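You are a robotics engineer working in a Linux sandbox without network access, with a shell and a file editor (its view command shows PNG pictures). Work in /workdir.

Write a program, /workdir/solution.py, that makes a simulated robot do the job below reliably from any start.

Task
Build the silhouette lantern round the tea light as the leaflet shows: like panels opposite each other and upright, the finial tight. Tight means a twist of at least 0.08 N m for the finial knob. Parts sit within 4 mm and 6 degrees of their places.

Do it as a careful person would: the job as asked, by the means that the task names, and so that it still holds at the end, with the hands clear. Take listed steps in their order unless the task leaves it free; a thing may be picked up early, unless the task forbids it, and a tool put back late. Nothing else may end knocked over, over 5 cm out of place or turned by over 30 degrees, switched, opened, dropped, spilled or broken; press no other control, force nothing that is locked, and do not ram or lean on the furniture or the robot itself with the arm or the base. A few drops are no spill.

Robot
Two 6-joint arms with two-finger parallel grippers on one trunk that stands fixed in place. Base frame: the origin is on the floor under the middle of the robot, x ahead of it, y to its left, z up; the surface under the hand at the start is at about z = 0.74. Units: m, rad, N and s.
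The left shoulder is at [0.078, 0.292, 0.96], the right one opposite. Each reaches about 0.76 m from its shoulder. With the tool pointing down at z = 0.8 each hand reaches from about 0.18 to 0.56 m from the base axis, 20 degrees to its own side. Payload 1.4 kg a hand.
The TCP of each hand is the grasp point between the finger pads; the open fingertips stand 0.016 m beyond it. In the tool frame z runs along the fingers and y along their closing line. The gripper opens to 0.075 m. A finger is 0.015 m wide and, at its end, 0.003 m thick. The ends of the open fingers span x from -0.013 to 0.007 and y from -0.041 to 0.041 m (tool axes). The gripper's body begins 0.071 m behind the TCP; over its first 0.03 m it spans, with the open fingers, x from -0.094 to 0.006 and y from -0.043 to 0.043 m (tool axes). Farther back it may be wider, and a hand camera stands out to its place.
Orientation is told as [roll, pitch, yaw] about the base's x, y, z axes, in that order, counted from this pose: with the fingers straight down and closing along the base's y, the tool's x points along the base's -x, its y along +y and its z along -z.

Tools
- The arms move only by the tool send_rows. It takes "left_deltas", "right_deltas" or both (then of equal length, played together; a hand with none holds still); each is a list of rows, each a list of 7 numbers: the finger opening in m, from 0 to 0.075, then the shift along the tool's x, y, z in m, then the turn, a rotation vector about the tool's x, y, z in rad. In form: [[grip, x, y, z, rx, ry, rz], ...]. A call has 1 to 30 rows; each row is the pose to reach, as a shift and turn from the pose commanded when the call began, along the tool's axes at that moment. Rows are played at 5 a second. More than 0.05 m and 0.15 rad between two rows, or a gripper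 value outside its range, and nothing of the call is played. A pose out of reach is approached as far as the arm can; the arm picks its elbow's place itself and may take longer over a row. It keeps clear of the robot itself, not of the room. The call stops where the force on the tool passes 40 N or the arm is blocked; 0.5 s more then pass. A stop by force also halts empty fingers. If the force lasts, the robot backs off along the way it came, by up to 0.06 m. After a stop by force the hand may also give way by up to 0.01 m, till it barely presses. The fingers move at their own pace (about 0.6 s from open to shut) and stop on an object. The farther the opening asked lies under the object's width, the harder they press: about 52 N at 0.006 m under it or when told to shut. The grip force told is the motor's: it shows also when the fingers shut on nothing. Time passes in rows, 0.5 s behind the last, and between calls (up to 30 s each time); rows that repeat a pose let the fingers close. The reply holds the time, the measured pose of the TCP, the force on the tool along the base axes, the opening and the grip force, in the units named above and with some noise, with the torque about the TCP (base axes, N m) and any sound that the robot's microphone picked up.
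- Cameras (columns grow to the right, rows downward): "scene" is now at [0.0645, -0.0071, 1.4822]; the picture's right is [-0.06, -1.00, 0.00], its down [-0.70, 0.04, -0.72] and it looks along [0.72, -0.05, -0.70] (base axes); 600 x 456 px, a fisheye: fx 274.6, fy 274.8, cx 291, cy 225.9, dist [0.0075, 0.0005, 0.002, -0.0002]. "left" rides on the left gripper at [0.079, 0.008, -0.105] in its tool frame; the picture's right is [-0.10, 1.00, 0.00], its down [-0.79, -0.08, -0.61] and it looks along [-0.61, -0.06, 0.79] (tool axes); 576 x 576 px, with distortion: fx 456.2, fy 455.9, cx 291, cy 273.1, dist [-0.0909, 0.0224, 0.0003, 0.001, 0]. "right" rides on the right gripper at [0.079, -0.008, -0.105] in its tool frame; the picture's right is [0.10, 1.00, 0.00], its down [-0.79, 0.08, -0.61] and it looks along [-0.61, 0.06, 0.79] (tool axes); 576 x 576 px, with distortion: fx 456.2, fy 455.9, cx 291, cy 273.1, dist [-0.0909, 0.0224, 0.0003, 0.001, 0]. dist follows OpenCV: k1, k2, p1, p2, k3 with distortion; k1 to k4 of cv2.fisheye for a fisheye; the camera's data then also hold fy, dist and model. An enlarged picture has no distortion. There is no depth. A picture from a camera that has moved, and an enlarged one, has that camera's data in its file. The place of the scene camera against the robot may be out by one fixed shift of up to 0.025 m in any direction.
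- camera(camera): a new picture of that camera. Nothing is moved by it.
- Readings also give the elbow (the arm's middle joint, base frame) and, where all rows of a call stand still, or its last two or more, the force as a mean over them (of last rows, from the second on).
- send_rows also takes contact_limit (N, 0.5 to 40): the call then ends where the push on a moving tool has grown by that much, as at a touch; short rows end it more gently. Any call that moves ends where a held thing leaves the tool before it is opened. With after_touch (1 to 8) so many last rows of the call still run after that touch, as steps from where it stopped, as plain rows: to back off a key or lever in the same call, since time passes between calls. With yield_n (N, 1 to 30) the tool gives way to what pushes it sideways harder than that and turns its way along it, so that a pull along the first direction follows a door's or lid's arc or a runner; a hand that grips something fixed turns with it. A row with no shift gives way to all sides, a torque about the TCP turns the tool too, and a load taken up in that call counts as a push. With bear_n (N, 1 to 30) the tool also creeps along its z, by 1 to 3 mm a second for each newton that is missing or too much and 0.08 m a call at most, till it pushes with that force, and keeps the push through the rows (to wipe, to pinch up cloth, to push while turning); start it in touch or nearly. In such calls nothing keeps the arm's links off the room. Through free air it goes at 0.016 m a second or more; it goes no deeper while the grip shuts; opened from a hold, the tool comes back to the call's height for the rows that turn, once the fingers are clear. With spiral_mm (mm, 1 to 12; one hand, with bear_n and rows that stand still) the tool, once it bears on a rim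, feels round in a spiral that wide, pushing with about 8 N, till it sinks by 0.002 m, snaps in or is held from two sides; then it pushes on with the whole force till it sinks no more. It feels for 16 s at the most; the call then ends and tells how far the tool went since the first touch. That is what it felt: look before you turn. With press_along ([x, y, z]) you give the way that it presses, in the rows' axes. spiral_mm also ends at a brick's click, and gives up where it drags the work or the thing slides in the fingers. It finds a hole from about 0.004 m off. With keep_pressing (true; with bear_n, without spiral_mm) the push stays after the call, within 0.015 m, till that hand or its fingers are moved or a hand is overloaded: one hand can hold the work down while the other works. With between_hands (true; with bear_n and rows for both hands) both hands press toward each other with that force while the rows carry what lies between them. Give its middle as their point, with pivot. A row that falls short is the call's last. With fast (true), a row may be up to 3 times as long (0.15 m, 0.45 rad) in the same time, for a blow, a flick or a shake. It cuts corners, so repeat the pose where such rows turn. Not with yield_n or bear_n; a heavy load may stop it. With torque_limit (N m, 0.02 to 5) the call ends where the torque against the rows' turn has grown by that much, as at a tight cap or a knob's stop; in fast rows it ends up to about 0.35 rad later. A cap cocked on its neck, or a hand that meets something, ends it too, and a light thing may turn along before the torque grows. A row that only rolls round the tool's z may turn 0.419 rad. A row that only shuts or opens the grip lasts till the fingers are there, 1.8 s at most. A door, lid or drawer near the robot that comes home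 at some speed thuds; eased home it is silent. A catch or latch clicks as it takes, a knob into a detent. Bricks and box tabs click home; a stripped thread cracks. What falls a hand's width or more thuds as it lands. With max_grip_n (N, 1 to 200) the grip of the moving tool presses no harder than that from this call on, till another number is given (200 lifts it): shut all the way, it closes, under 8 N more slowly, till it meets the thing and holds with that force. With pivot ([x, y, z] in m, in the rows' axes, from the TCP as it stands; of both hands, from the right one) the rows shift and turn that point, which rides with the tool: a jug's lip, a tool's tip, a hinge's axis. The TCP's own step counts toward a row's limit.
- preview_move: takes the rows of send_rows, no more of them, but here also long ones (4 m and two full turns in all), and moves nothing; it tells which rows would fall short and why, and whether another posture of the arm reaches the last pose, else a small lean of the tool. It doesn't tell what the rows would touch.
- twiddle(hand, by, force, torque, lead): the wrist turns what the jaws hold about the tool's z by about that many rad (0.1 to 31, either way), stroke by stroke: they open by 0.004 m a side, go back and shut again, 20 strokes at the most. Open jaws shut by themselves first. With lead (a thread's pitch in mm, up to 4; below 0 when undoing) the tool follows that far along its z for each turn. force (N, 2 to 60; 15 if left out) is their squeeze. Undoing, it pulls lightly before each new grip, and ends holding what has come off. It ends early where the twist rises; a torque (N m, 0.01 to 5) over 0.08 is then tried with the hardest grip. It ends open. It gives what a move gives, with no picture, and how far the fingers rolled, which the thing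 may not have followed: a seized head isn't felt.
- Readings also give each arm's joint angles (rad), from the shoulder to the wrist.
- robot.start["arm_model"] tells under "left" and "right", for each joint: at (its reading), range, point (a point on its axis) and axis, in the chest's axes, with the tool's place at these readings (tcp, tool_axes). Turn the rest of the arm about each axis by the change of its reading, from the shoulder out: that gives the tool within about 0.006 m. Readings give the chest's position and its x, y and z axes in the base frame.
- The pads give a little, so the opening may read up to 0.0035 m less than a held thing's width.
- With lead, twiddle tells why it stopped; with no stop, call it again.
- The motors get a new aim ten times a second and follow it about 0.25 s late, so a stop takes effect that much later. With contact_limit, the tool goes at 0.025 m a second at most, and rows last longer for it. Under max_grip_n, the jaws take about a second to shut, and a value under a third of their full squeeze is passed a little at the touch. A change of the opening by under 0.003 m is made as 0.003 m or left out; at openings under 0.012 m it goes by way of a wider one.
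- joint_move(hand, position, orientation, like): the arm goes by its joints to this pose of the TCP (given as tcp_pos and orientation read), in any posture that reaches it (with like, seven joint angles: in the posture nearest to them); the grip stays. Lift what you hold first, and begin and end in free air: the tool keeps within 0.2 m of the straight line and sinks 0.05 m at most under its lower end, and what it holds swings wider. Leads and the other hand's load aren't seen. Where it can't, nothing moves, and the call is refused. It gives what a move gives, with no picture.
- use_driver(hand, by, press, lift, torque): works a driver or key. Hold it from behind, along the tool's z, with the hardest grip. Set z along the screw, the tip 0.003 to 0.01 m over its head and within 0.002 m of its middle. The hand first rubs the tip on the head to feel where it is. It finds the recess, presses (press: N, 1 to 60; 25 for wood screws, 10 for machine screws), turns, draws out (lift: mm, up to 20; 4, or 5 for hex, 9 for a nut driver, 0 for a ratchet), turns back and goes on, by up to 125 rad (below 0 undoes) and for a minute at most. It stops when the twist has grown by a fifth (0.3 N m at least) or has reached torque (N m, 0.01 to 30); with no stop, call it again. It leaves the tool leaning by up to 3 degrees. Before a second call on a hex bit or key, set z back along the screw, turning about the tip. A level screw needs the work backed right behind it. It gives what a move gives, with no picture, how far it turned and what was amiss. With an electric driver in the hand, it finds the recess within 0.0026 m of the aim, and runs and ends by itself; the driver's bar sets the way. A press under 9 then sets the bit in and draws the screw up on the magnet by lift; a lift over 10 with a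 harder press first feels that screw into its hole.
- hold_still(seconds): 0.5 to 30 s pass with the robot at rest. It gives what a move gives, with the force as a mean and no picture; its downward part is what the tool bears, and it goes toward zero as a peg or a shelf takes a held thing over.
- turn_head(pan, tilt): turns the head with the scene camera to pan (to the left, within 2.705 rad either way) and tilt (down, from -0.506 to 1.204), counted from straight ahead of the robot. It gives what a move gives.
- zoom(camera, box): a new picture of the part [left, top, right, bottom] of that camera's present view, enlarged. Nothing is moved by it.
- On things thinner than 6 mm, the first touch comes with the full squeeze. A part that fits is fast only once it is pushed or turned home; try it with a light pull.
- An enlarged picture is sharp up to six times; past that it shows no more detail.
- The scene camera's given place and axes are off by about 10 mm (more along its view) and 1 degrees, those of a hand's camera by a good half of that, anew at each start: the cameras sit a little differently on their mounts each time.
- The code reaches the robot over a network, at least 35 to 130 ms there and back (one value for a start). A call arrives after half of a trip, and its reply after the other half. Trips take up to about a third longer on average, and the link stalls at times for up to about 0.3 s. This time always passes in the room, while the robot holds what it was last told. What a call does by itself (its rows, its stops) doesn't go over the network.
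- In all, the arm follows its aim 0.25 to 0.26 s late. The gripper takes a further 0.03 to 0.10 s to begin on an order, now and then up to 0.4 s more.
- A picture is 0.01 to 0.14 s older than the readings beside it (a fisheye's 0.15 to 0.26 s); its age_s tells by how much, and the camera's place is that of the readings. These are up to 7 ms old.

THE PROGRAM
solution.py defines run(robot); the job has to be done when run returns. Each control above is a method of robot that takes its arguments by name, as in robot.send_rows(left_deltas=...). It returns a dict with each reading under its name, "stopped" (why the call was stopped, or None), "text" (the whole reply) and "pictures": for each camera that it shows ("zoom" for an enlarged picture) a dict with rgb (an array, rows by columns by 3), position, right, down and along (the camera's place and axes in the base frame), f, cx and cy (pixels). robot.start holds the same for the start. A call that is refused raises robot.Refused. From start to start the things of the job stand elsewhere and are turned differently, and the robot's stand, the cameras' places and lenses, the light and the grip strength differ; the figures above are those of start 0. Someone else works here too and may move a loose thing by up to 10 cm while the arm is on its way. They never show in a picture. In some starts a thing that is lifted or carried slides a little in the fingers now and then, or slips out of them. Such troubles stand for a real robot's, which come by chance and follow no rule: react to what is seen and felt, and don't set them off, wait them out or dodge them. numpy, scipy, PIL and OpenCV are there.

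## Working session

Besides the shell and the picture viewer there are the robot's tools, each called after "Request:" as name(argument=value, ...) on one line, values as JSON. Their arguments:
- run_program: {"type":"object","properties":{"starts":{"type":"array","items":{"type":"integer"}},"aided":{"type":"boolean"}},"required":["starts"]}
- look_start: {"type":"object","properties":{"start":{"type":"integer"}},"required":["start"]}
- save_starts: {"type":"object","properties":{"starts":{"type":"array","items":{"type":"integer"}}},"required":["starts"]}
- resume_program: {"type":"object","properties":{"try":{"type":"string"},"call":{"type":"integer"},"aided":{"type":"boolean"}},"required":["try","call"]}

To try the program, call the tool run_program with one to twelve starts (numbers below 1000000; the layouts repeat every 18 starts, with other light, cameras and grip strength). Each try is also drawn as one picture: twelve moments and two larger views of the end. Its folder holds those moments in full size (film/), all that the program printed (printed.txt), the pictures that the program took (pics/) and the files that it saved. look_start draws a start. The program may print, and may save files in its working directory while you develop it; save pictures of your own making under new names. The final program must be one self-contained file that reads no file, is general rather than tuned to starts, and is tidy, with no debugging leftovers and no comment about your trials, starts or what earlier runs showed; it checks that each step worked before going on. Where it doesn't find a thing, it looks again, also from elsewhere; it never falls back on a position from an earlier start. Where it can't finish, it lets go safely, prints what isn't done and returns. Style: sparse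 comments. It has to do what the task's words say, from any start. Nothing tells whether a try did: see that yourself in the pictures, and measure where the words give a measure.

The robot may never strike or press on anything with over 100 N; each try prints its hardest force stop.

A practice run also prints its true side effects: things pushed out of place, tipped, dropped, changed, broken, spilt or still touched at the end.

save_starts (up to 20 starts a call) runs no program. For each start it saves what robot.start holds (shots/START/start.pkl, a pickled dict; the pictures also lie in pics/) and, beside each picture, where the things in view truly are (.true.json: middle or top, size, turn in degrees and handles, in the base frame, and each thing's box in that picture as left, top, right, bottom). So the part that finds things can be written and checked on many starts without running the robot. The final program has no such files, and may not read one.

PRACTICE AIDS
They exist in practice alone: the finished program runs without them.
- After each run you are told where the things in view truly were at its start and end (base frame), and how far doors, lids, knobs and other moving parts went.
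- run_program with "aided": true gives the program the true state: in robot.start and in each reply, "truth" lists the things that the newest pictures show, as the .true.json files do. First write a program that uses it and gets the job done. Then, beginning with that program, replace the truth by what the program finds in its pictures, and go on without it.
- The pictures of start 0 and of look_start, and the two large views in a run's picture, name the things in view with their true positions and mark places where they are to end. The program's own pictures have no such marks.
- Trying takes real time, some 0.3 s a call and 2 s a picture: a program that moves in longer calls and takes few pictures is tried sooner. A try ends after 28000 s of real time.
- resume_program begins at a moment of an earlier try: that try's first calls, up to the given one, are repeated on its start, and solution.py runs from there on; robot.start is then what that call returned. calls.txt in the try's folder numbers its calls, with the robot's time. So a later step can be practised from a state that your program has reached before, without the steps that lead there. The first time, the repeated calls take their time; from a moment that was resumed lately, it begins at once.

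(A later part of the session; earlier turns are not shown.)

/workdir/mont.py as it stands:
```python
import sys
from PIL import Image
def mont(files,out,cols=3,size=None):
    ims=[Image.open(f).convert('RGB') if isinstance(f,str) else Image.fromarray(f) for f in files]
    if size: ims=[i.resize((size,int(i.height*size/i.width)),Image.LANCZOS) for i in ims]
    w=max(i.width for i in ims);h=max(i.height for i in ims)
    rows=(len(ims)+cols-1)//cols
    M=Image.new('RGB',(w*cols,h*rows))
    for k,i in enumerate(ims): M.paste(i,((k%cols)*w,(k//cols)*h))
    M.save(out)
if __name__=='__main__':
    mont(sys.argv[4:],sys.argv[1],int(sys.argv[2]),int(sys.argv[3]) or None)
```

View /tmp/a.png

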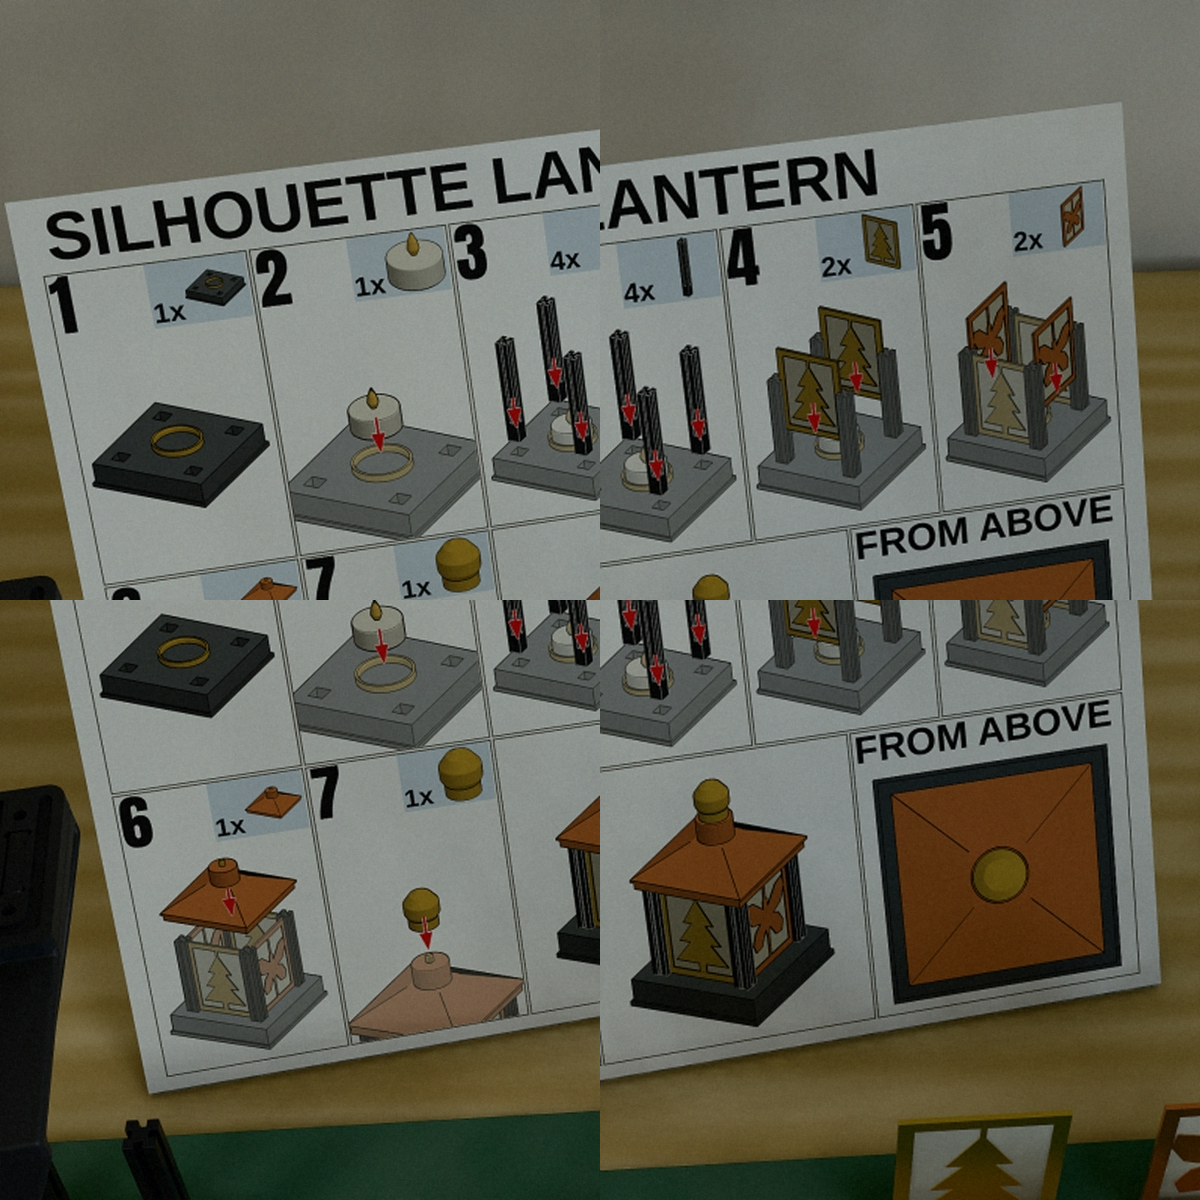

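View /tmp/b.png

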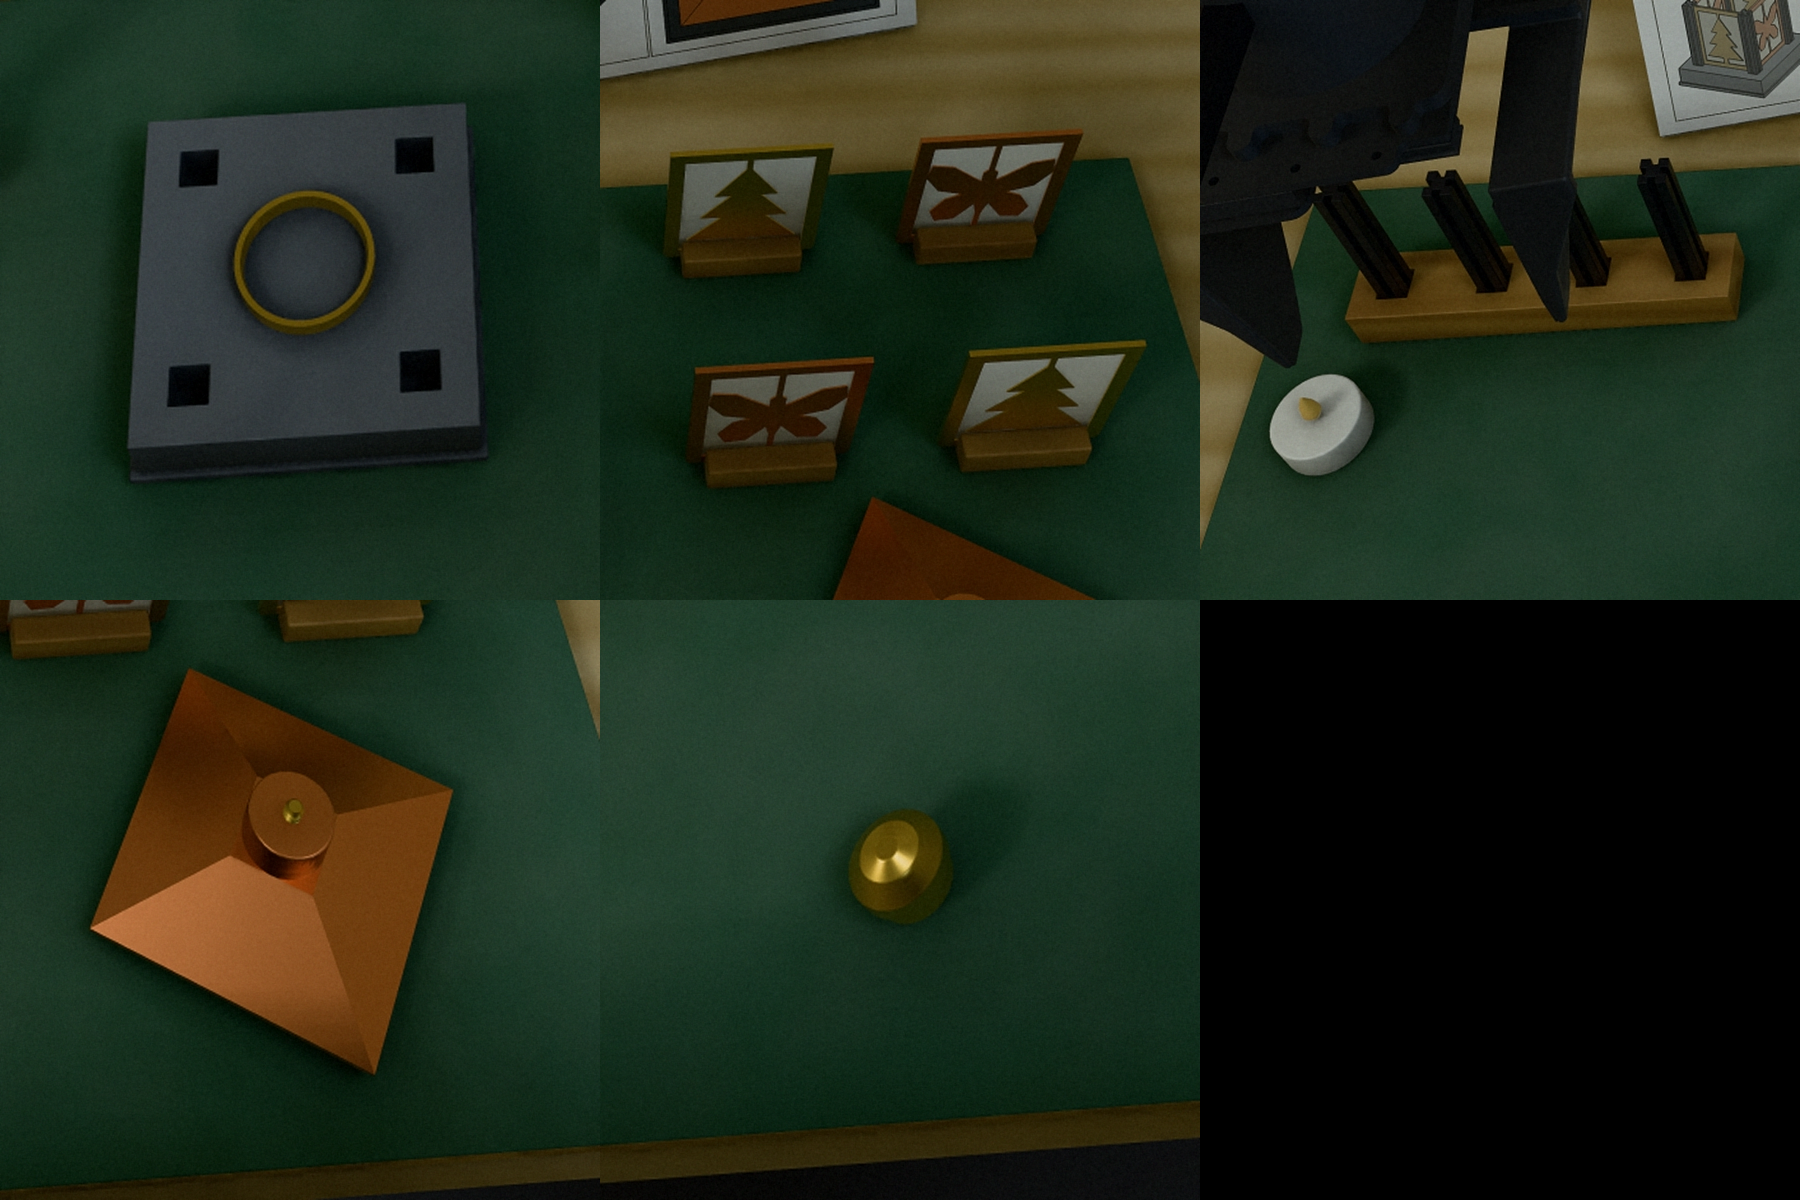

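```bash
cd /workdir; cat > /tmp/l.py <<'E'
import pickle,json,numpy as np
from mont import mont
ims=[]
for s in range(18):
    d=pickle.load(open(f'shots/{s}/start.pkl','rb'))
    t=json.load(open(f'shots/{s}/pics/000_scene.true.json'))['things']
    print('==',s,'L',d['left_tcp_pos'],d['left_orientation'],'R',d['right_tcp_pos'],d['right_orientation'],'head',d['head pan, tilt'],'chest',d['chest position'], 'cam',d['pictures']['scene']['position'])
    print('; '.join(f"{x['name'].replace('lantern ','').replace('corner ','').replace(' panel','').replace('battery ','')} {x['centre']} {x['yaw']:.0f}" + (f" t{x['tilt']}" if x['tilt'] else '') for x in t))
    ims.append(d['pictures']['scene']['rgb'][150:456,60:540])
mont(ims[:9],'/tmp/a.png',3,640);mont(ims[9:],'/tmp/b.png',3,640)
E
PYTHONPATH=. python3 /tmp/l.py
```

```text
== 0 L [0.2835, 0.1775, 1.0305] [-0.007, -0.002, -0.011] R [0.2935, -0.4128, 0.9677] [-0.003, 0.019, -0.011] head [-0.065, 0.771] chest [-0.0002, 0.0001, 0.9601] cam [ 0.0645 -0.0071  1.4822]
tea light [0.37, 0.319, 0.766] 70; post [0.427, 0.297, 0.803] -90; post [0.427, 0.252, 0.803] -90; post [0.427, 0.207, 0.803] -90; post [0.427, 0.162, 0.803] -90; fir tree [0.455, -0.12, 0.792] -90 t3; butterfly [0.455, -0.22, 0.792] -90 t3; fir tree [0.365, -0.22, 0.792] -90 t3; butterfly [0.365, -0.12, 0.792] -90 t3; roof [0.279, -0.175, 0.776] 60; finial knob [0.251, 0.195, 0.764] 125; base [0.372, 0.03, 0.765] -90; green job board [0.342, 0.03, 0.756] -90; pendant box [0.372, -0.66, 0.749] -86; wax tin [0.462, -0.66, 0.748] -90; leaflet [0.639, 0.001, 0.873] -82
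== 1 L [0.2498, 0.4797, 0.968] [0.007, 0.007, 0.014] R [0.3173, -0.0962, 0.9723] [0.012, 0.005, 0.016] head [-0.253, 1.201] chest [0.0, 0.0002, 0.9599] cam [ 0.0222 -0.0176  1.4428]
tea light [0.335, 0.122, 0.766] 175; post [0.477, 0.297, 0.803] -90; post [0.477, 0.252, 0.803] -90; post [0.477, 0.207, 0.803] -90; post [0.477, 0.162, 0.803] -90; fir tree [0.505, -0.12, 0.792] -90 t3; butterfly [0.505, -0.22, 0.792] -90 t3; fir tree [0.415, -0.22, 0.792] -90 t3; butterfly [0.415, -0.12, 0.792] -90 t3; roof [0.316, -0.115, 0.776] 6; finial knob [0.283, 0.01, 0.764] 174; base [0.422, 0.03, 0.765] -90; green job board [0.392, 0.03, 0.756] -90; leaflet [0.694, -0.051, 0.873] -92
== 2 L [0.2428, 0.4841, 0.9684] [0.003, 0.01, 0.014] R [0.2797, -0.4402, 0.9687] [-0.003, 0.019, -0.01] head [0.459, 1.201] chest [-0.0001, 0.0, 0.9601] cam [0.0171 0.0313 1.4428]
tea light [0.358, 0.041, 0.766] -167; post [0.527, 0.297, 0.803] -90; post [0.527, 0.252, 0.803] -90; post [0.527, 0.207, 0.803] -90; post [0.527, 0.162, 0.803] -90; fir tree [0.555, -0.12, 0.792] -90 t3; butterfly [0.555, -0.22, 0.792] -90 t3; fir tree [0.465, -0.22, 0.792] -90 t3; butterfly [0.465, -0.12, 0.792] -90 t3; roof [0.376, -0.211, 0.776] 66; finial knob [0.487, 0.244, 0.764] -68; pendant box [0.472, -0.66, 0.749] -86
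== 3 L [0.2066, 0.5172, 0.9688] [0.007, 0.01, 0.016] R [0.2664, -0.0398, 1.0028] [0.012, 0.01, 0.014] head [0.002, 0.759] chest [0.0002, -0.0002, 0.9599] cam [6.5600e-02 1.0000e-04 1.4837e+00]
tea light [0.337, 0.4, 0.766] -70; post [0.427, 0.347, 0.803] -90; post [0.427, 0.302, 0.803] -90; post [0.427, 0.257, 0.803] -90; post [0.427, 0.212, 0.803] -90; fir tree [0.455, -0.07, 0.792] -90 t3; butterfly [0.455, -0.17, 0.792] -90 t3; fir tree [0.365, -0.17, 0.792] -90 t3; butterfly [0.365, -0.07, 0.792] -90 t3; roof [0.28, -0.055, 0.776] -179; finial knob [0.263, 0.059, 0.764] -65; base [0.372, 0.08, 0.765] -90; green job board [0.342, 0.08, 0.756] -90; leaflet [0.638, 0.052, 0.873] -99
== 4 L [0.2637, 0.4569, 0.9709] [-0.007, 0.019, 0.012] R [0.3154, -0.1098, 0.9713] [-0.007, -0.009, 0.021] head [-0.265, 0.932] chest [-0.0, -0.0, 0.9602] cam [ 0.0483 -0.0255  1.4656]
tea light [0.338, 0.155, 0.766] -35; post [0.427, 0.198, 0.803] -90; post [0.427, 0.153, 0.803] -90; post [0.427, 0.108, 0.803] -90; post [0.427, 0.063, 0.803] -90; fir tree [0.455, -0.22, 0.792] -90 t3; butterfly [0.455, -0.32, 0.792] -90 t3; fir tree [0.365, -0.32, 0.792] -90 t3; butterfly [0.365, -0.22, 0.792] -90 t3; roof [0.267, -0.26, 0.776] -90; finial knob [0.284, 0.192, 0.764] -103; base [0.372, -0.07, 0.765] -90; green job board [0.342, -0.07, 0.756] -90; leaflet [0.644, -0.128, 0.873] -87
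== 5 L [0.291, 0.2698, 0.9707] [0.011, 0.0, -0.005] R [0.2689, -0.0449, 0.9722] [0.002, -0.009, 0.019] head [0.55, 0.958] chest [0.0001, 0.0, 0.96] cam [0.0351 0.0498 1.4628]
tea light [0.37, 0.314, 0.766] 94; post [0.427, 0.348, 0.803] -90; post [0.427, 0.303, 0.803] -90; post [0.427, 0.258, 0.803] -90; post [0.427, 0.213, 0.803] -90; fir tree [0.455, -0.07, 0.792] -90 t3; butterfly [0.455, -0.17, 0.792] -90 t3; fir tree [0.365, -0.17, 0.792] -90 t3; butterfly [0.365, -0.07, 0.792] -90 t3; roof [0.276, -0.182, 0.776] -73; finial knob [0.248, 0.173, 0.764] -66; base [0.372, 0.08, 0.765] -90; green job board [0.342, 0.08, 0.756] -90; leaflet [0.637, 0.132, 0.873] -98
== 6 L [0.2364, 0.4913, 0.9693] [-0.002, 0.019, 0.012] R [0.2828, -0.4325, 0.9688] [0.002, 0.023, -0.014] head [-0.293, 0.831] chest [0.0001, -0.0001, 0.96] cam [ 0.0556 -0.0307  1.4757]
tea light [0.369, 0.085, 0.766] -98; post [0.527, 0.297, 0.803] -90; post [0.527, 0.252, 0.803] -90; post [0.527, 0.207, 0.803] -90; post [0.527, 0.162, 0.803] -90; fir tree [0.555, -0.12, 0.792] -90 t3; butterfly [0.555, -0.22, 0.792] -90 t3; fir tree [0.465, -0.22, 0.792] -90 t3; butterfly [0.465, -0.12, 0.792] -90 t3; roof [0.38, -0.116, 0.776] -52; finial knob [0.384, 0.289, 0.764] 16; pendant box [0.472, -0.66, 0.749] -86; wax tin [0.562, -0.66, 0.748] -90
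== 7 L [0.276, 0.4415, 0.9934] [0.007, 0.01, 0.012] R [0.3016, -0.1393, 1.0059] [0.01, 0.002, 0.018] head [0.216, 1.189] chest [0.0001, 0.0001, 0.9602] cam [0.0241 0.0154 1.4436]
tea light [0.552, 0.125, 0.763] 52 t25; post [0.477, 0.147, 0.803] -90; post [0.477, 0.102, 0.803] -90; post [0.477, 0.057, 0.803] -90; post [0.477, 0.012, 0.803] -90; fir tree [0.505, -0.27, 0.792] -90 t3; butterfly [0.505, -0.37, 0.792] -90 t3; fir tree [0.415, -0.37, 0.792] -90 t3; butterfly [0.415, -0.27, 0.792] -90 t3; roof [0.329, -0.265, 0.776] -5; finial knob [0.519, 0.198, 0.764] 64; base [0.422, -0.12, 0.765] -90; green job board [0.392, -0.12, 0.756] -90; leaflet [0.669, -0.212, 0.873] -91
== 8 L [0.2612, 0.4708, 1.0198] [0.005, -0.001, 0.014] R [0.3094, -0.1372, 0.9766] [0.0, -0.024, 0.009] head [-0.216, 1.201] chest [0.0, -0.0001, 0.96] cam [ 0.0228 -0.0151  1.4428]
tea light [0.336, 0.246, 0.766] 131; post [0.427, 0.248, 0.803] -90; post [0.427, 0.203, 0.803] -90; post [0.427, 0.158, 0.803] -90; post [0.427, 0.113, 0.803] -90; fir tree [0.455, -0.17, 0.792] -90 t3; butterfly [0.455, -0.27, 0.792] -90 t3; fir tree [0.365, -0.27, 0.792] -90 t3; butterfly [0.365, -0.17, 0.792] -90 t3; roof [0.267, -0.21, 0.776] -90; finial knob [0.241, -0.024, 0.764] -84; base [0.372, -0.02, 0.765] -90; green job board [0.342, -0.02, 0.756] -90; leaflet [0.635, -0.052, 0.873] -96
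== 9 L [0.3161, 0.2386, 0.9704] [0.007, 0.0, -0.009] R [0.2835, -0.4249, 1.0041] [0.002, 0.021, -0.016] head [0.262, 1.094] chest [-0.0001, 0.0, 0.9601] cam [0.033  0.0212 1.4508]
tea light [0.277, 0.203, 0.766] -79; post [0.427, 0.297, 0.803] -90; post [0.427, 0.252, 0.803] -90; post [0.427, 0.207, 0.803] -90; post [0.427, 0.162, 0.803] -90; fir tree [0.455, -0.12, 0.792] -90 t3; butterfly [0.455, -0.22, 0.792] -90 t3; fir tree [0.365, -0.22, 0.792] -90 t3; butterfly [0.365, -0.12, 0.792] -90 t3; roof [0.269, -0.174, 0.776] 165; finial knob [0.311, 0.129, 0.764] -39; base [0.372, 0.03, 0.765] -90; green job board [0.342, 0.03, 0.756] -90; pendant box [0.372, -0.66, 0.749] -86; wax tin [0.462, -0.66, 0.748] -90
== 10 L [0.2643, 0.4593, 0.97] [-0.004, 0.011, 0.017] R [0.2628, -0.4662, 0.9686] [-0.004, 0.007, -0.009] head [0.127, 0.73] chest [0.0001, -0.0001, 0.96] cam [0.0667 0.0145 1.4869]
tea light [0.339, 0.11, 0.766] -162; post [0.527, 0.198, 0.803] -90; post [0.527, 0.153, 0.803] -90; post [0.527, 0.108, 0.803] -90; post [0.527, 0.063, 0.803] -90; fir tree [0.555, -0.22, 0.792] -90 t3; butterfly [0.555, -0.32, 0.792] -90 t3; fir tree [0.465, -0.32, 0.792] -90 t3; butterfly [0.465, -0.22, 0.792] -90 t3; roof [0.392, -0.297, 0.776] 95; finial knob [0.58, 0.245, 0.764] -133; pendant box [0.472, -0.76, 0.749] -86
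== 11 L [0.2717, 0.4569, 0.9694] [0.002, 0.003, 0.012] R [0.2573, -0.4716, 0.9698] [0.011, 0.012, -0.01] head [0.061, 0.845] chest [0.0002, 0.0, 0.9599] cam [0.0588 0.0063 1.4743]
tea light [0.287, 0.045, 0.766] 170; post [0.477, 0.197, 0.803] -90; post [0.477, 0.152, 0.803] -90; post [0.477, 0.107, 0.803] -90; post [0.477, 0.062, 0.803] -90; fir tree [0.505, -0.22, 0.792] -90 t3; butterfly [0.505, -0.32, 0.792] -90 t3; fir tree [0.415, -0.32, 0.792] -90 t3; butterfly [0.415, -0.22, 0.792] -90 t3; roof [0.325, -0.348, 0.776] -86; pendant box [0.422, -0.76, 0.749] -86; wax tin [0.512, -0.76, 0.748] -90
== 12 L [0.2792, 0.441, 0.969] [-0.005, 0.014, 0.018] R [0.2912, -0.1605, 0.9712] [0.01, 0.009, 0.01] head [-0.29, 1.201] chest [0.0, 0.0002, 0.9599] cam [ 0.0215 -0.0201  1.4428]
tea light [0.373, -0.018, 0.766] 40; post [0.527, 0.198, 0.803] -90; post [0.527, 0.153, 0.803] -90; post [0.527, 0.108, 0.803] -90; post [0.527, 0.063, 0.803] -90; fir tree [0.555, -0.22, 0.792] -90 t3; butterfly [0.555, -0.32, 0.792] -90 t3; fir tree [0.465, -0.32, 0.792] -90 t3; butterfly [0.465, -0.22, 0.792] -90 t3; roof [0.389, -0.232, 0.776] -16; finial knob [0.48, 0.051, 0.764] -51; base [0.472, -0.07, 0.765] -90; green job board [0.442, -0.07, 0.756] -90
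== 13 L [0.2533, 0.4732, 1.0167] [0.004, 0.014, 0.01] R [0.2719, -0.4529, 0.9687] [-0.002, 0.012, -0.013] head [0.339, 1.115] chest [-0.0001, 0.0001, 0.9601] cam [0.0291 0.0265 1.4491]
tea light [0.293, 0.006, 0.766] -14; post [0.477, 0.248, 0.803] -90; post [0.477, 0.203, 0.803] -90; post [0.477, 0.158, 0.803] -90; post [0.477, 0.113, 0.803] -90; fir tree [0.505, -0.17, 0.792] -90 t3; butterfly [0.505, -0.27, 0.792] -90 t3; fir tree [0.415, -0.27, 0.792] -90 t3; butterfly [0.415, -0.17, 0.792] -90 t3; roof [0.317, -0.21, 0.776] -90; finial knob [0.431, 0.297, 0.764] -156; pendant box [0.422, -0.71, 0.749] -86; wax tin [0.512, -0.71, 0.748] -90
== 14 L [0.2491, 0.4797, 0.9702] [0.002, 0.002, 0.01] R [0.312, -0.1165, 0.9721] [0.001, -0.002, 0.012] head [-0.22, 1.201] chest [0.0002, 0.0001, 0.9602] cam [ 0.0227 -0.0155  1.4428]
tea light [0.258, 0.208, 0.766] -112; post [0.427, 0.247, 0.803] -90; post [0.427, 0.202, 0.803] -90; post [0.427, 0.157, 0.803] -90; post [0.427, 0.112, 0.803] -90; fir tree [0.455, -0.17, 0.792] -90 t3; butterfly [0.455, -0.27, 0.792] -90 t3; fir tree [0.365, -0.27, 0.792] -90 t3; butterfly [0.365, -0.17, 0.792] -90 t3; roof [0.267, -0.21, 0.776] -90; finial knob [0.385, 0.178, 0.764] -88; base [0.372, -0.02, 0.765] -90; green job board [0.342, -0.02, 0.756] -90; leaflet [0.64, -0.038, 0.873] -93
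== 15 L [0.2711, 0.4488, 0.9914] [0.009, 0.012, 0.014] R [0.2966, -0.1494, 0.9711] [0.012, 0.01, 0.009] head [0.051, 1.201] chest [-0.0001, -0.0, 0.9601] cam [0.0244 0.0035 1.4428]
tea light [0.36, 0.136, 0.766] 162; post [0.427, 0.198, 0.803] -90; post [0.427, 0.153, 0.803] -90; post [0.427, 0.108, 0.803] -90; post [0.427, 0.063, 0.803] -90; fir tree [0.455, -0.22, 0.792] -90 t3; butterfly [0.455, -0.32, 0.792] -90 t3; fir tree [0.365, -0.32, 0.792] -90 t3; butterfly [0.365, -0.22, 0.792] -90 t3; roof [0.287, -0.234, 0.776] 78; finial knob [0.365, 0.08, 0.764] 95; base [0.372, -0.07, 0.765] -90; green job board [0.342, -0.07, 0.756] -90; leaflet [0.646, -0.162, 0.873] -99
== 16 L [0.2536, 0.4745, 0.9689] [-0.004, 0.002, 0.014] R [0.2737, -0.4486, 0.9917] [-0.007, 0.003, -0.009] head [0.215, 1.201] chest [-0.0001, -0.0, 0.9598] cam [0.0228 0.0151 1.4428]
tea light [0.355, 0.118, 0.766] -174; post [0.527, 0.248, 0.803] -90; post [0.527, 0.203, 0.803] -90; post [0.527, 0.158, 0.803] -90; post [0.527, 0.113, 0.803] -90; fir tree [0.555, -0.17, 0.792] -90 t3; butterfly [0.555, -0.27, 0.792] -90 t3; fir tree [0.465, -0.27, 0.792] -90 t3; butterfly [0.465, -0.17, 0.792] -90 t3; roof [0.389, -0.175, 0.776] 174; finial knob [0.394, 0.24, 0.764] 71; pendant box [0.472, -0.71, 0.749] -86
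== 17 L [0.327, 0.2251, 0.9706] [0.009, 0.0, -0.009] R [0.2858, -0.4232, 0.9684] [-0.002, 0.019, -0.011] head [0.602, 0.829] chest [-0.0001, 0.0003, 0.96] cam [0.0416 0.0602 1.4759]
tea light [0.279, 0.329, 0.766] 41; post [0.427, 0.297, 0.803] -90; post [0.427, 0.252, 0.803] -90; post [0.427, 0.207, 0.803] -90; post [0.427, 0.162, 0.803] -90; fir tree [0.455, -0.12, 0.792] -90 t3; butterfly [0.455, -0.22, 0.792] -90 t3; fir tree [0.365, -0.22, 0.792] -90 t3; butterfly [0.365, -0.12, 0.792] -90 t3; roof [0.291, -0.186, 0.776] 87; finial knob [0.232, 0.023, 0.764] 174; base [0.372, 0.03, 0.765] -90; green job board [0.342, 0.03, 0.756] -90; pendant box [0.372, -0.66, 0.749] -86; wax tin [0.462, -0.66, 0.748] -90; leaflet [0.644, -0.054, 0.873] -97
```

View /tmp/a.png

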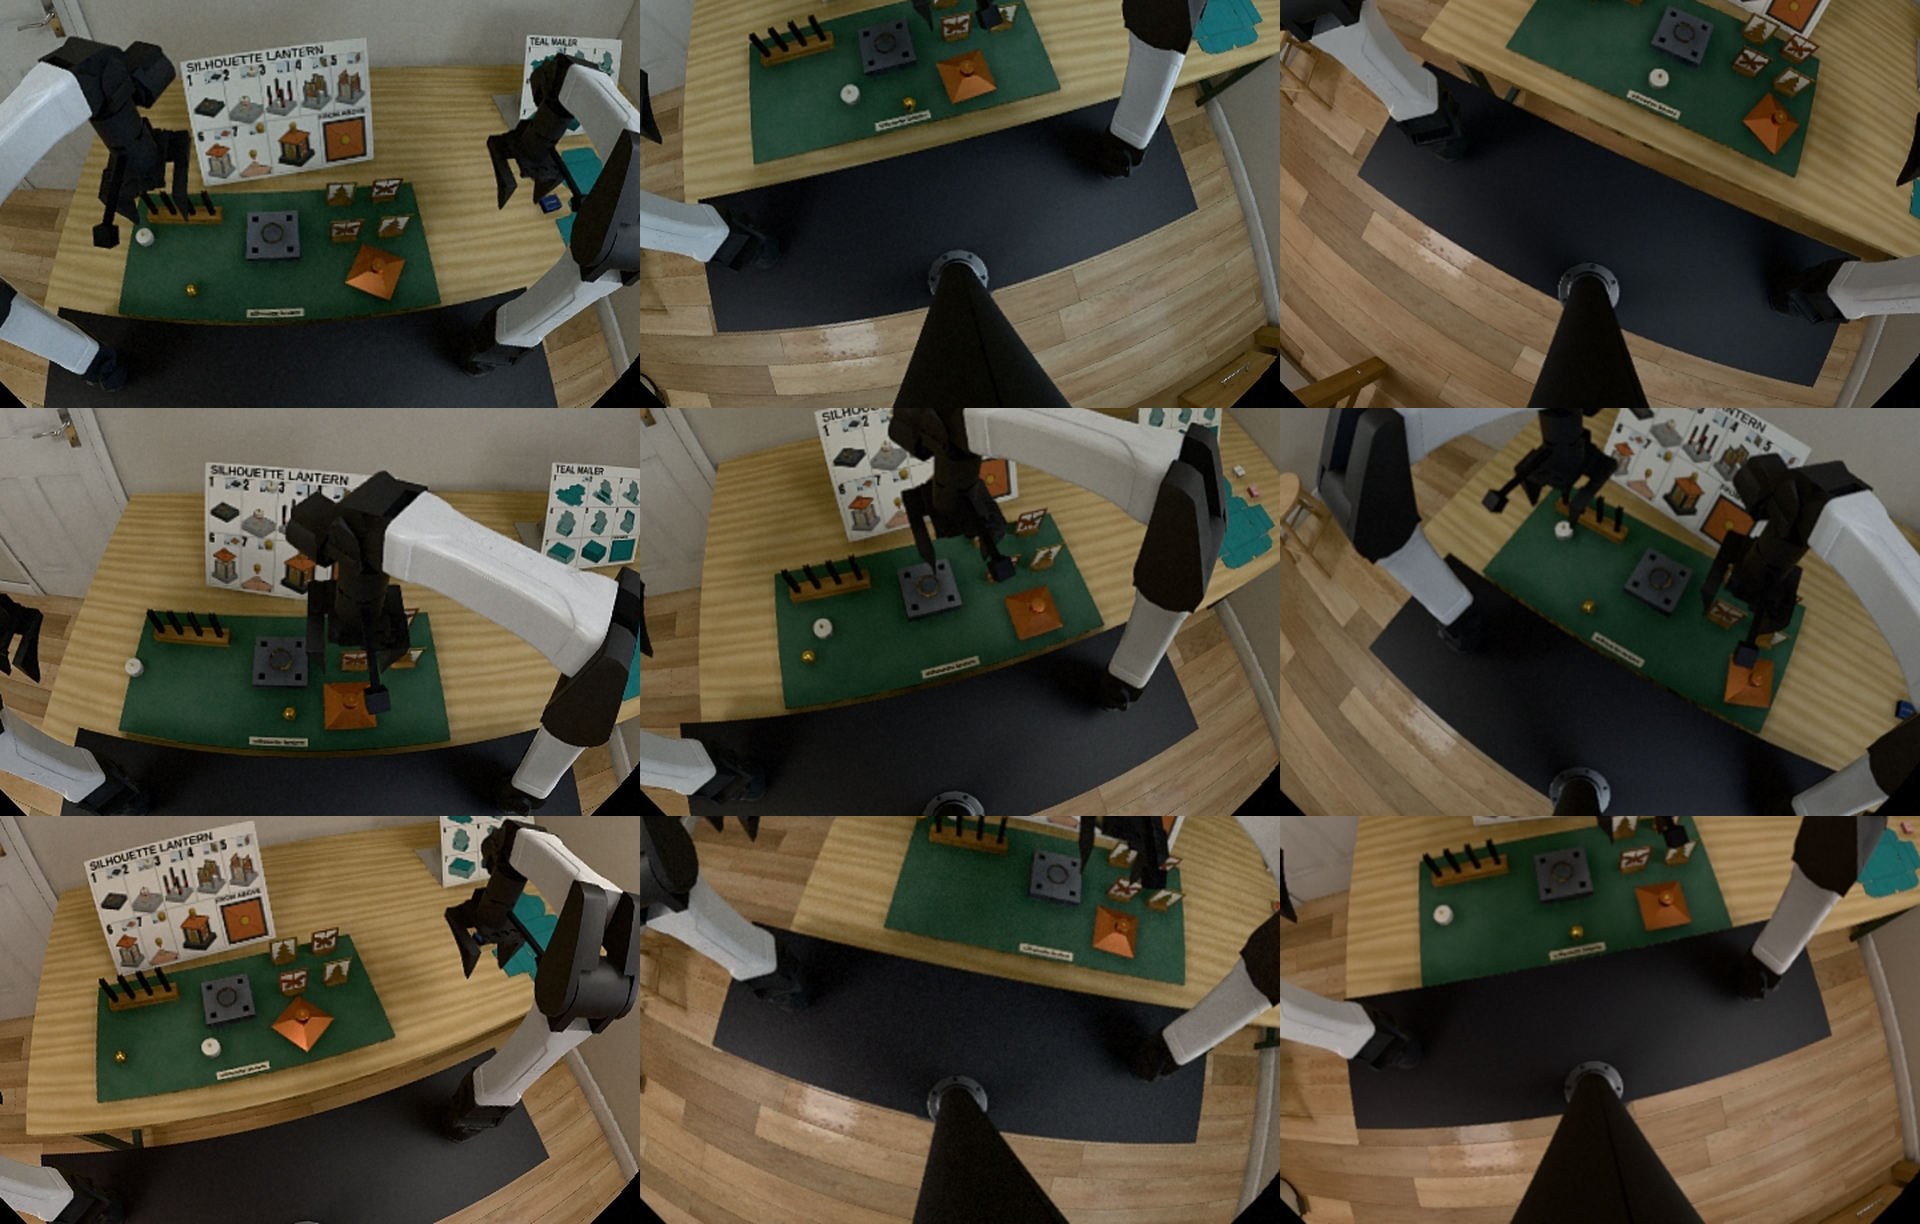

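View /tmp/b.png

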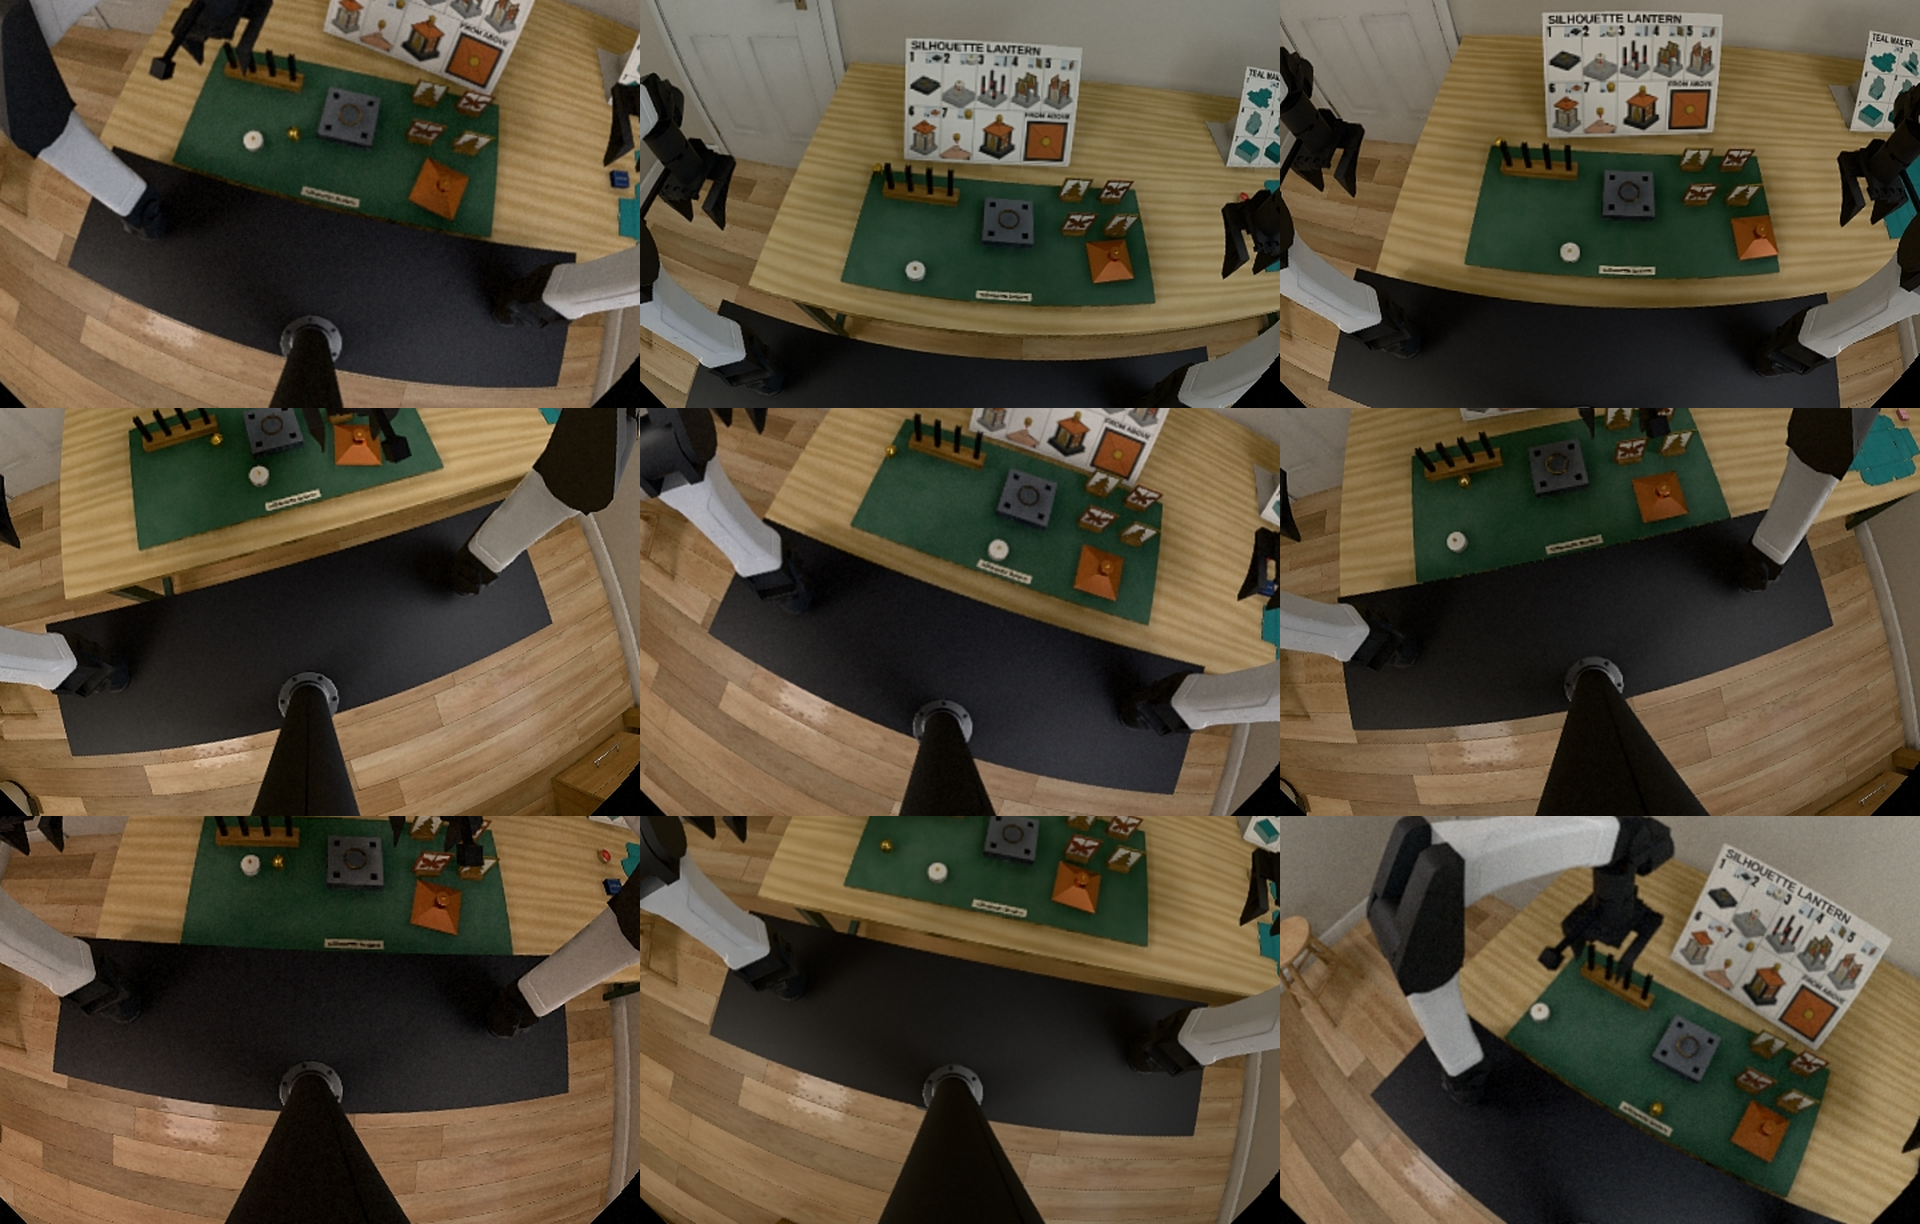

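```bash
cd /workdir; cat > solution.py <<'E'
import numpy as np, time, pickle
from scipy.spatial.transform import Rotation as Ro
R0=np.diag([-1.,1,-1])
def rot(o): return Ro.from_euler('xyz',o).as_matrix()@R0
def run(robot):
    cmd={h:[np.array(robot.start[h+'_tcp_pos']),rot(robot.start[h+'_orientation'])] for h in('left','right')}
    log=[]
    def go(h,p,o,g=0.075,**k):
        p0,Ra=cmd[h]; Rb=rot(o)
        d=Ra.T@(np.array(p)-p0); w=Ro.from_matrix(Ra.T@Rb).as_rotvec()
        n=int(max(np.linalg.norm(d)/0.03,np.linalg.norm(w)/0.12))+1
        rows=[[g,*(d*i/n),*(w*i/n)] for i in list(range(1,n+1))+[n,n]]
        t=time.time()
        r=getattr(robot,'send_rows')(**{h+'_deltas':rows},**k)
        cmd[h]=[np.array(p),Rb]
        print(h,p,o,'->',r[h+'_tcp_pos'],r[h+'_orientation'],r[h+'_wrist_force'],r[h+'_joint angles'],r['stopped'],list(r['pictures']),time.time()-t)
        return r
    r=go('left',[0.33,0.03,0.90],[0,0,0]); print(r['text']); print(r.keys())
    r=robot.camera(camera='left');print(r['text'],r.keys())
    robot.zoom(camera='left',box=[140,0,440,300])
    go('left',[0.40,0.03,0.86],[0,0,0]);robot.camera(camera='left')
    robot.zoom(camera='left',box=[100,0,480,380])
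    go('left',[0.40,0.03,0.93],[0,0,0])
    go('left',[0.427,0.207,0.93],[0,0,0]);robot.camera(camera='left')
    go('left',[0.427,0.207,0.89],[0,0,0]);robot.camera(camera='left')
    robot.zoom(camera='left',box=[230,140,350,260])
    go('left',[0.48,0.207,0.90],[0,0,0]);robot.camera(camera='left')
    robot.zoom(camera='left',box=[230,0,350,120])
    go('left',[0.427,0.207,0.93],[0,0,0],g=0.012);robot.camera(camera='left')
    go('left',[0.3,0.4,0.95],[0,0,0],g=0.0);robot.camera(camera='left')
    go('right',[0.30,-0.175,0.90],[0,0,0]);robot.camera(camera='right')
    go('right',[0.365,-0.12,0.88],[0,0,0]);robot.camera(camera='right')
    go('right',[0.365,-0.12,0.88],[0,0,np.pi/2]);robot.camera(camera='right');robot.camera(camera='scene')
    print(robot.preview_move(right_deltas=[[0.075,0,0,0,0,0,3.1]])['text'])
    print(robot.preview_move(right_deltas=[[0.075,0,0.4,0,0,0,0]])['text'])
E
```

```text
(no output)
```

Request:
run_program(starts=[0])

```text
start 0: the program ran to its end; ended at 23 s after 28 calls; force stops 0; side effects: none; picture: runs/003_start0/film.png
truly, at the start (base frame, m): battery tea light middle [0.37, 0.319, 0.766], turned 70.0 degrees; corner post middle [0.427, 0.297, 0.803], turned -90.0 degrees; corner post middle [0.427, 0.252, 0.803], turned -90.0 degrees; corner post middle [0.427, 0.207, 0.803], turned -90.0 degrees; corner post middle [0.427, 0.162, 0.803], turned -90.0 degrees; fir tree panel middle [0.455, -0.12, 0.792], turned -90.0 degrees; butterfly panel middle [0.455, -0.22, 0.792], turned -90.0 degrees; fir tree panel middle [0.365, -0.22, 0.792], turned -90.0 degrees; butterfly panel middle [0.365, -0.12, 0.792], turned -90.0 degrees; lantern roof middle [0.279, -0.175, 0.776], turned 60.0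 degrees; finial knob middle [0.251, 0.195, 0.764], turned 125.0 degrees; lantern base middle [0.372, 0.03, 0.765], turned -90.0 degrees; green job board middle [0.342, 0.03, 0.756], turned -90.0 degrees; pendant box middle [0.372, -0.66, 0.749], turned -86.0 degrees; wax tin middle [0.462, -0.66, 0.748], turned -90.0 degrees; lantern leaflet middle [0.639, 0.001, 0.873], turned -82.0 degrees
truly, at the end (base frame, m): battery tea light middle [0.37, 0.319, 0.766], turned 70.0 degrees; corner post middle [0.427, 0.297, 0.803], turned -90.0 degrees; corner post middle [0.427, 0.252, 0.803], turned -90.0 degrees; corner post middle [0.427, 0.207, 0.803], turned -90.0 degrees; corner post middle [0.427, 0.162, 0.803], turned -90.0 degrees; fir tree panel middle [0.455, -0.12, 0.792], turned -90.0 degrees; butterfly panel middle [0.455, -0.22, 0.792], turned -90.0 degrees; fir tree panel middle [0.365, -0.22, 0.792], turned -90.0 degrees; butterfly panel middle [0.365, -0.12, 0.792], turned -90.0 degrees; lantern roof middle [0.279, -0.175, 0.776], turned 60.0 degrees; finial knob middle [0.251, 0.195, 0.764], turned 125.0 degrees; lantern base middle [0.372, 0.03, 0.765], turned -90.0 degrees; green job board middle [0.342, 0.03, 0.756], turned -90.0 degrees; lantern leaflet middle [0.639, 0.001, 0.873], turned -82.0 degrees
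mean force', 'left_moment', 'left_gripper_width', 'left_grasp_force', 'left_joint angles', 'left_elbow', 'right_tcp_pos', 'right_orientation', 'right_wrist_force', 'right_mean force', 'right_moment', 'right_gripper_width', 'right_grasp_force', 'right_joint angles', 'right_elbow', "left joints allow a turn about the tool's z of", 'chest position', 'chest axes', 'head pan, tilt', 'pictures'])
taken dict_keys(['stopped', 'text', 'taken', 'pictures'])
left [0.4, 0.03, 0.86] [0, 0, 0] -> [0.3959, 0.0292, 0.8641] [-0.009, -0.002, 0.014] [-6.4, 3.4, -1.5] [0.616, 0.831, 0.0, 1.115, 1.19, 1.566, 0.63] None [] 1.1511101722717285
left [0.4, 0.03, 0.93] [0, 0, 0] -> [0.3976, 0.0283, 0.9315] [-0.009, -0.002, 0.012] [-5.5, 3.8, -2.3] [0.616, 0.843, 0.0, 0.826, 1.468, 1.566, 0.628] None [] 1.0296099185943604
left [0.427, 0.207, 0.93] [0, 0, 0] -> [0.4255, 0.2048, 0.9218] [0.007, 0.029, 0.017] [7.1, -1.7, 0.6] [0.227, 0.63, 0.0, 1.232, 1.311, 1.571, 0.244] None [] 1.8529224395751953
left [0.427, 0.207, 0.89] [0, 0, 0] -> [0.4256, 0.205, 0.8886] [0.002, 0.011, 0.014] [3.0, -1.5, 0.7] [0.227, 0.627, 0.0, 1.367, 1.159, 1.571, 0.241] None [] 0.7945151329040527
left [0.48, 0.207, 0.9] [0, 0, 0] -> [0.4778, 0.2034, 0.9047] [-0.004, -0.016, 0.01] [-8.5, 1.6, -1.6] [0.206, 0.834, 0.0, 0.944, 1.347, 1.571, 0.216] None [] 0.8758647441864014
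left [0.427, 0.207, 0.93] [0, 0, 0] -> [0.4266, 0.211, 0.9256] [0.003, 0.024, 0.005] [5.6, -1.0, 1.4] [0.213, 0.621, 0.0, 1.229, 1.316, 1.569, 0.216] None [] 1.0238189697265625
left [0.3, 0.4, 0.95] [0, 0, 0] -> [0.3032, 0.3994, 0.9477] [0.006, 0.012, 0.012] [4.2, 1.1, 1.1] [-0.33, 0.138, 0.0, 1.808, 1.206, 1.58, -0.318] None [] 1.6017203330993652
right [0.3, -0.175, 0.9] [0, 0, 0] -> [0.2932, -0.1784, 0.9] [-0.005, 0.021, 0.009] [-2.3, -1.7, -0.7] [0.412, 0.185, 0.0, 1.95, 1.028, 1.567, 0.403] None [] 1.5030181407928467
right [0.365, -0.12, 0.88] [0, 0, 0] -> [0.365, -0.122, 0.8821] [0.012, -0.012, 0.003] [-4.8, -4.3, -1.0] [0.469, 0.494, 0.0, 1.595, 1.035, 1.566, 0.468] None [] 1.054023265838623
right [0.365, -0.12, 0.88] [0, 0, 1.5707963267948966] -> [0.3639, -0.1236, 0.8734] [0.029, 0.016, 1.547] [4.4, 2.7, -0.3] [0.625, 0.492, 0.0, 1.639, 1.042, 1.566, -0.922] None [] 2.0520858764648438
every row is in reach
right hand would fall short: row 1 (row 1: the arm would meet the robot's body; short by 0.064 m and 0.0 rad; no clear posture reaches the last pose from here; it does with the tool turned by [0.524, 0.0, 0.0] rad about the base axes)
```

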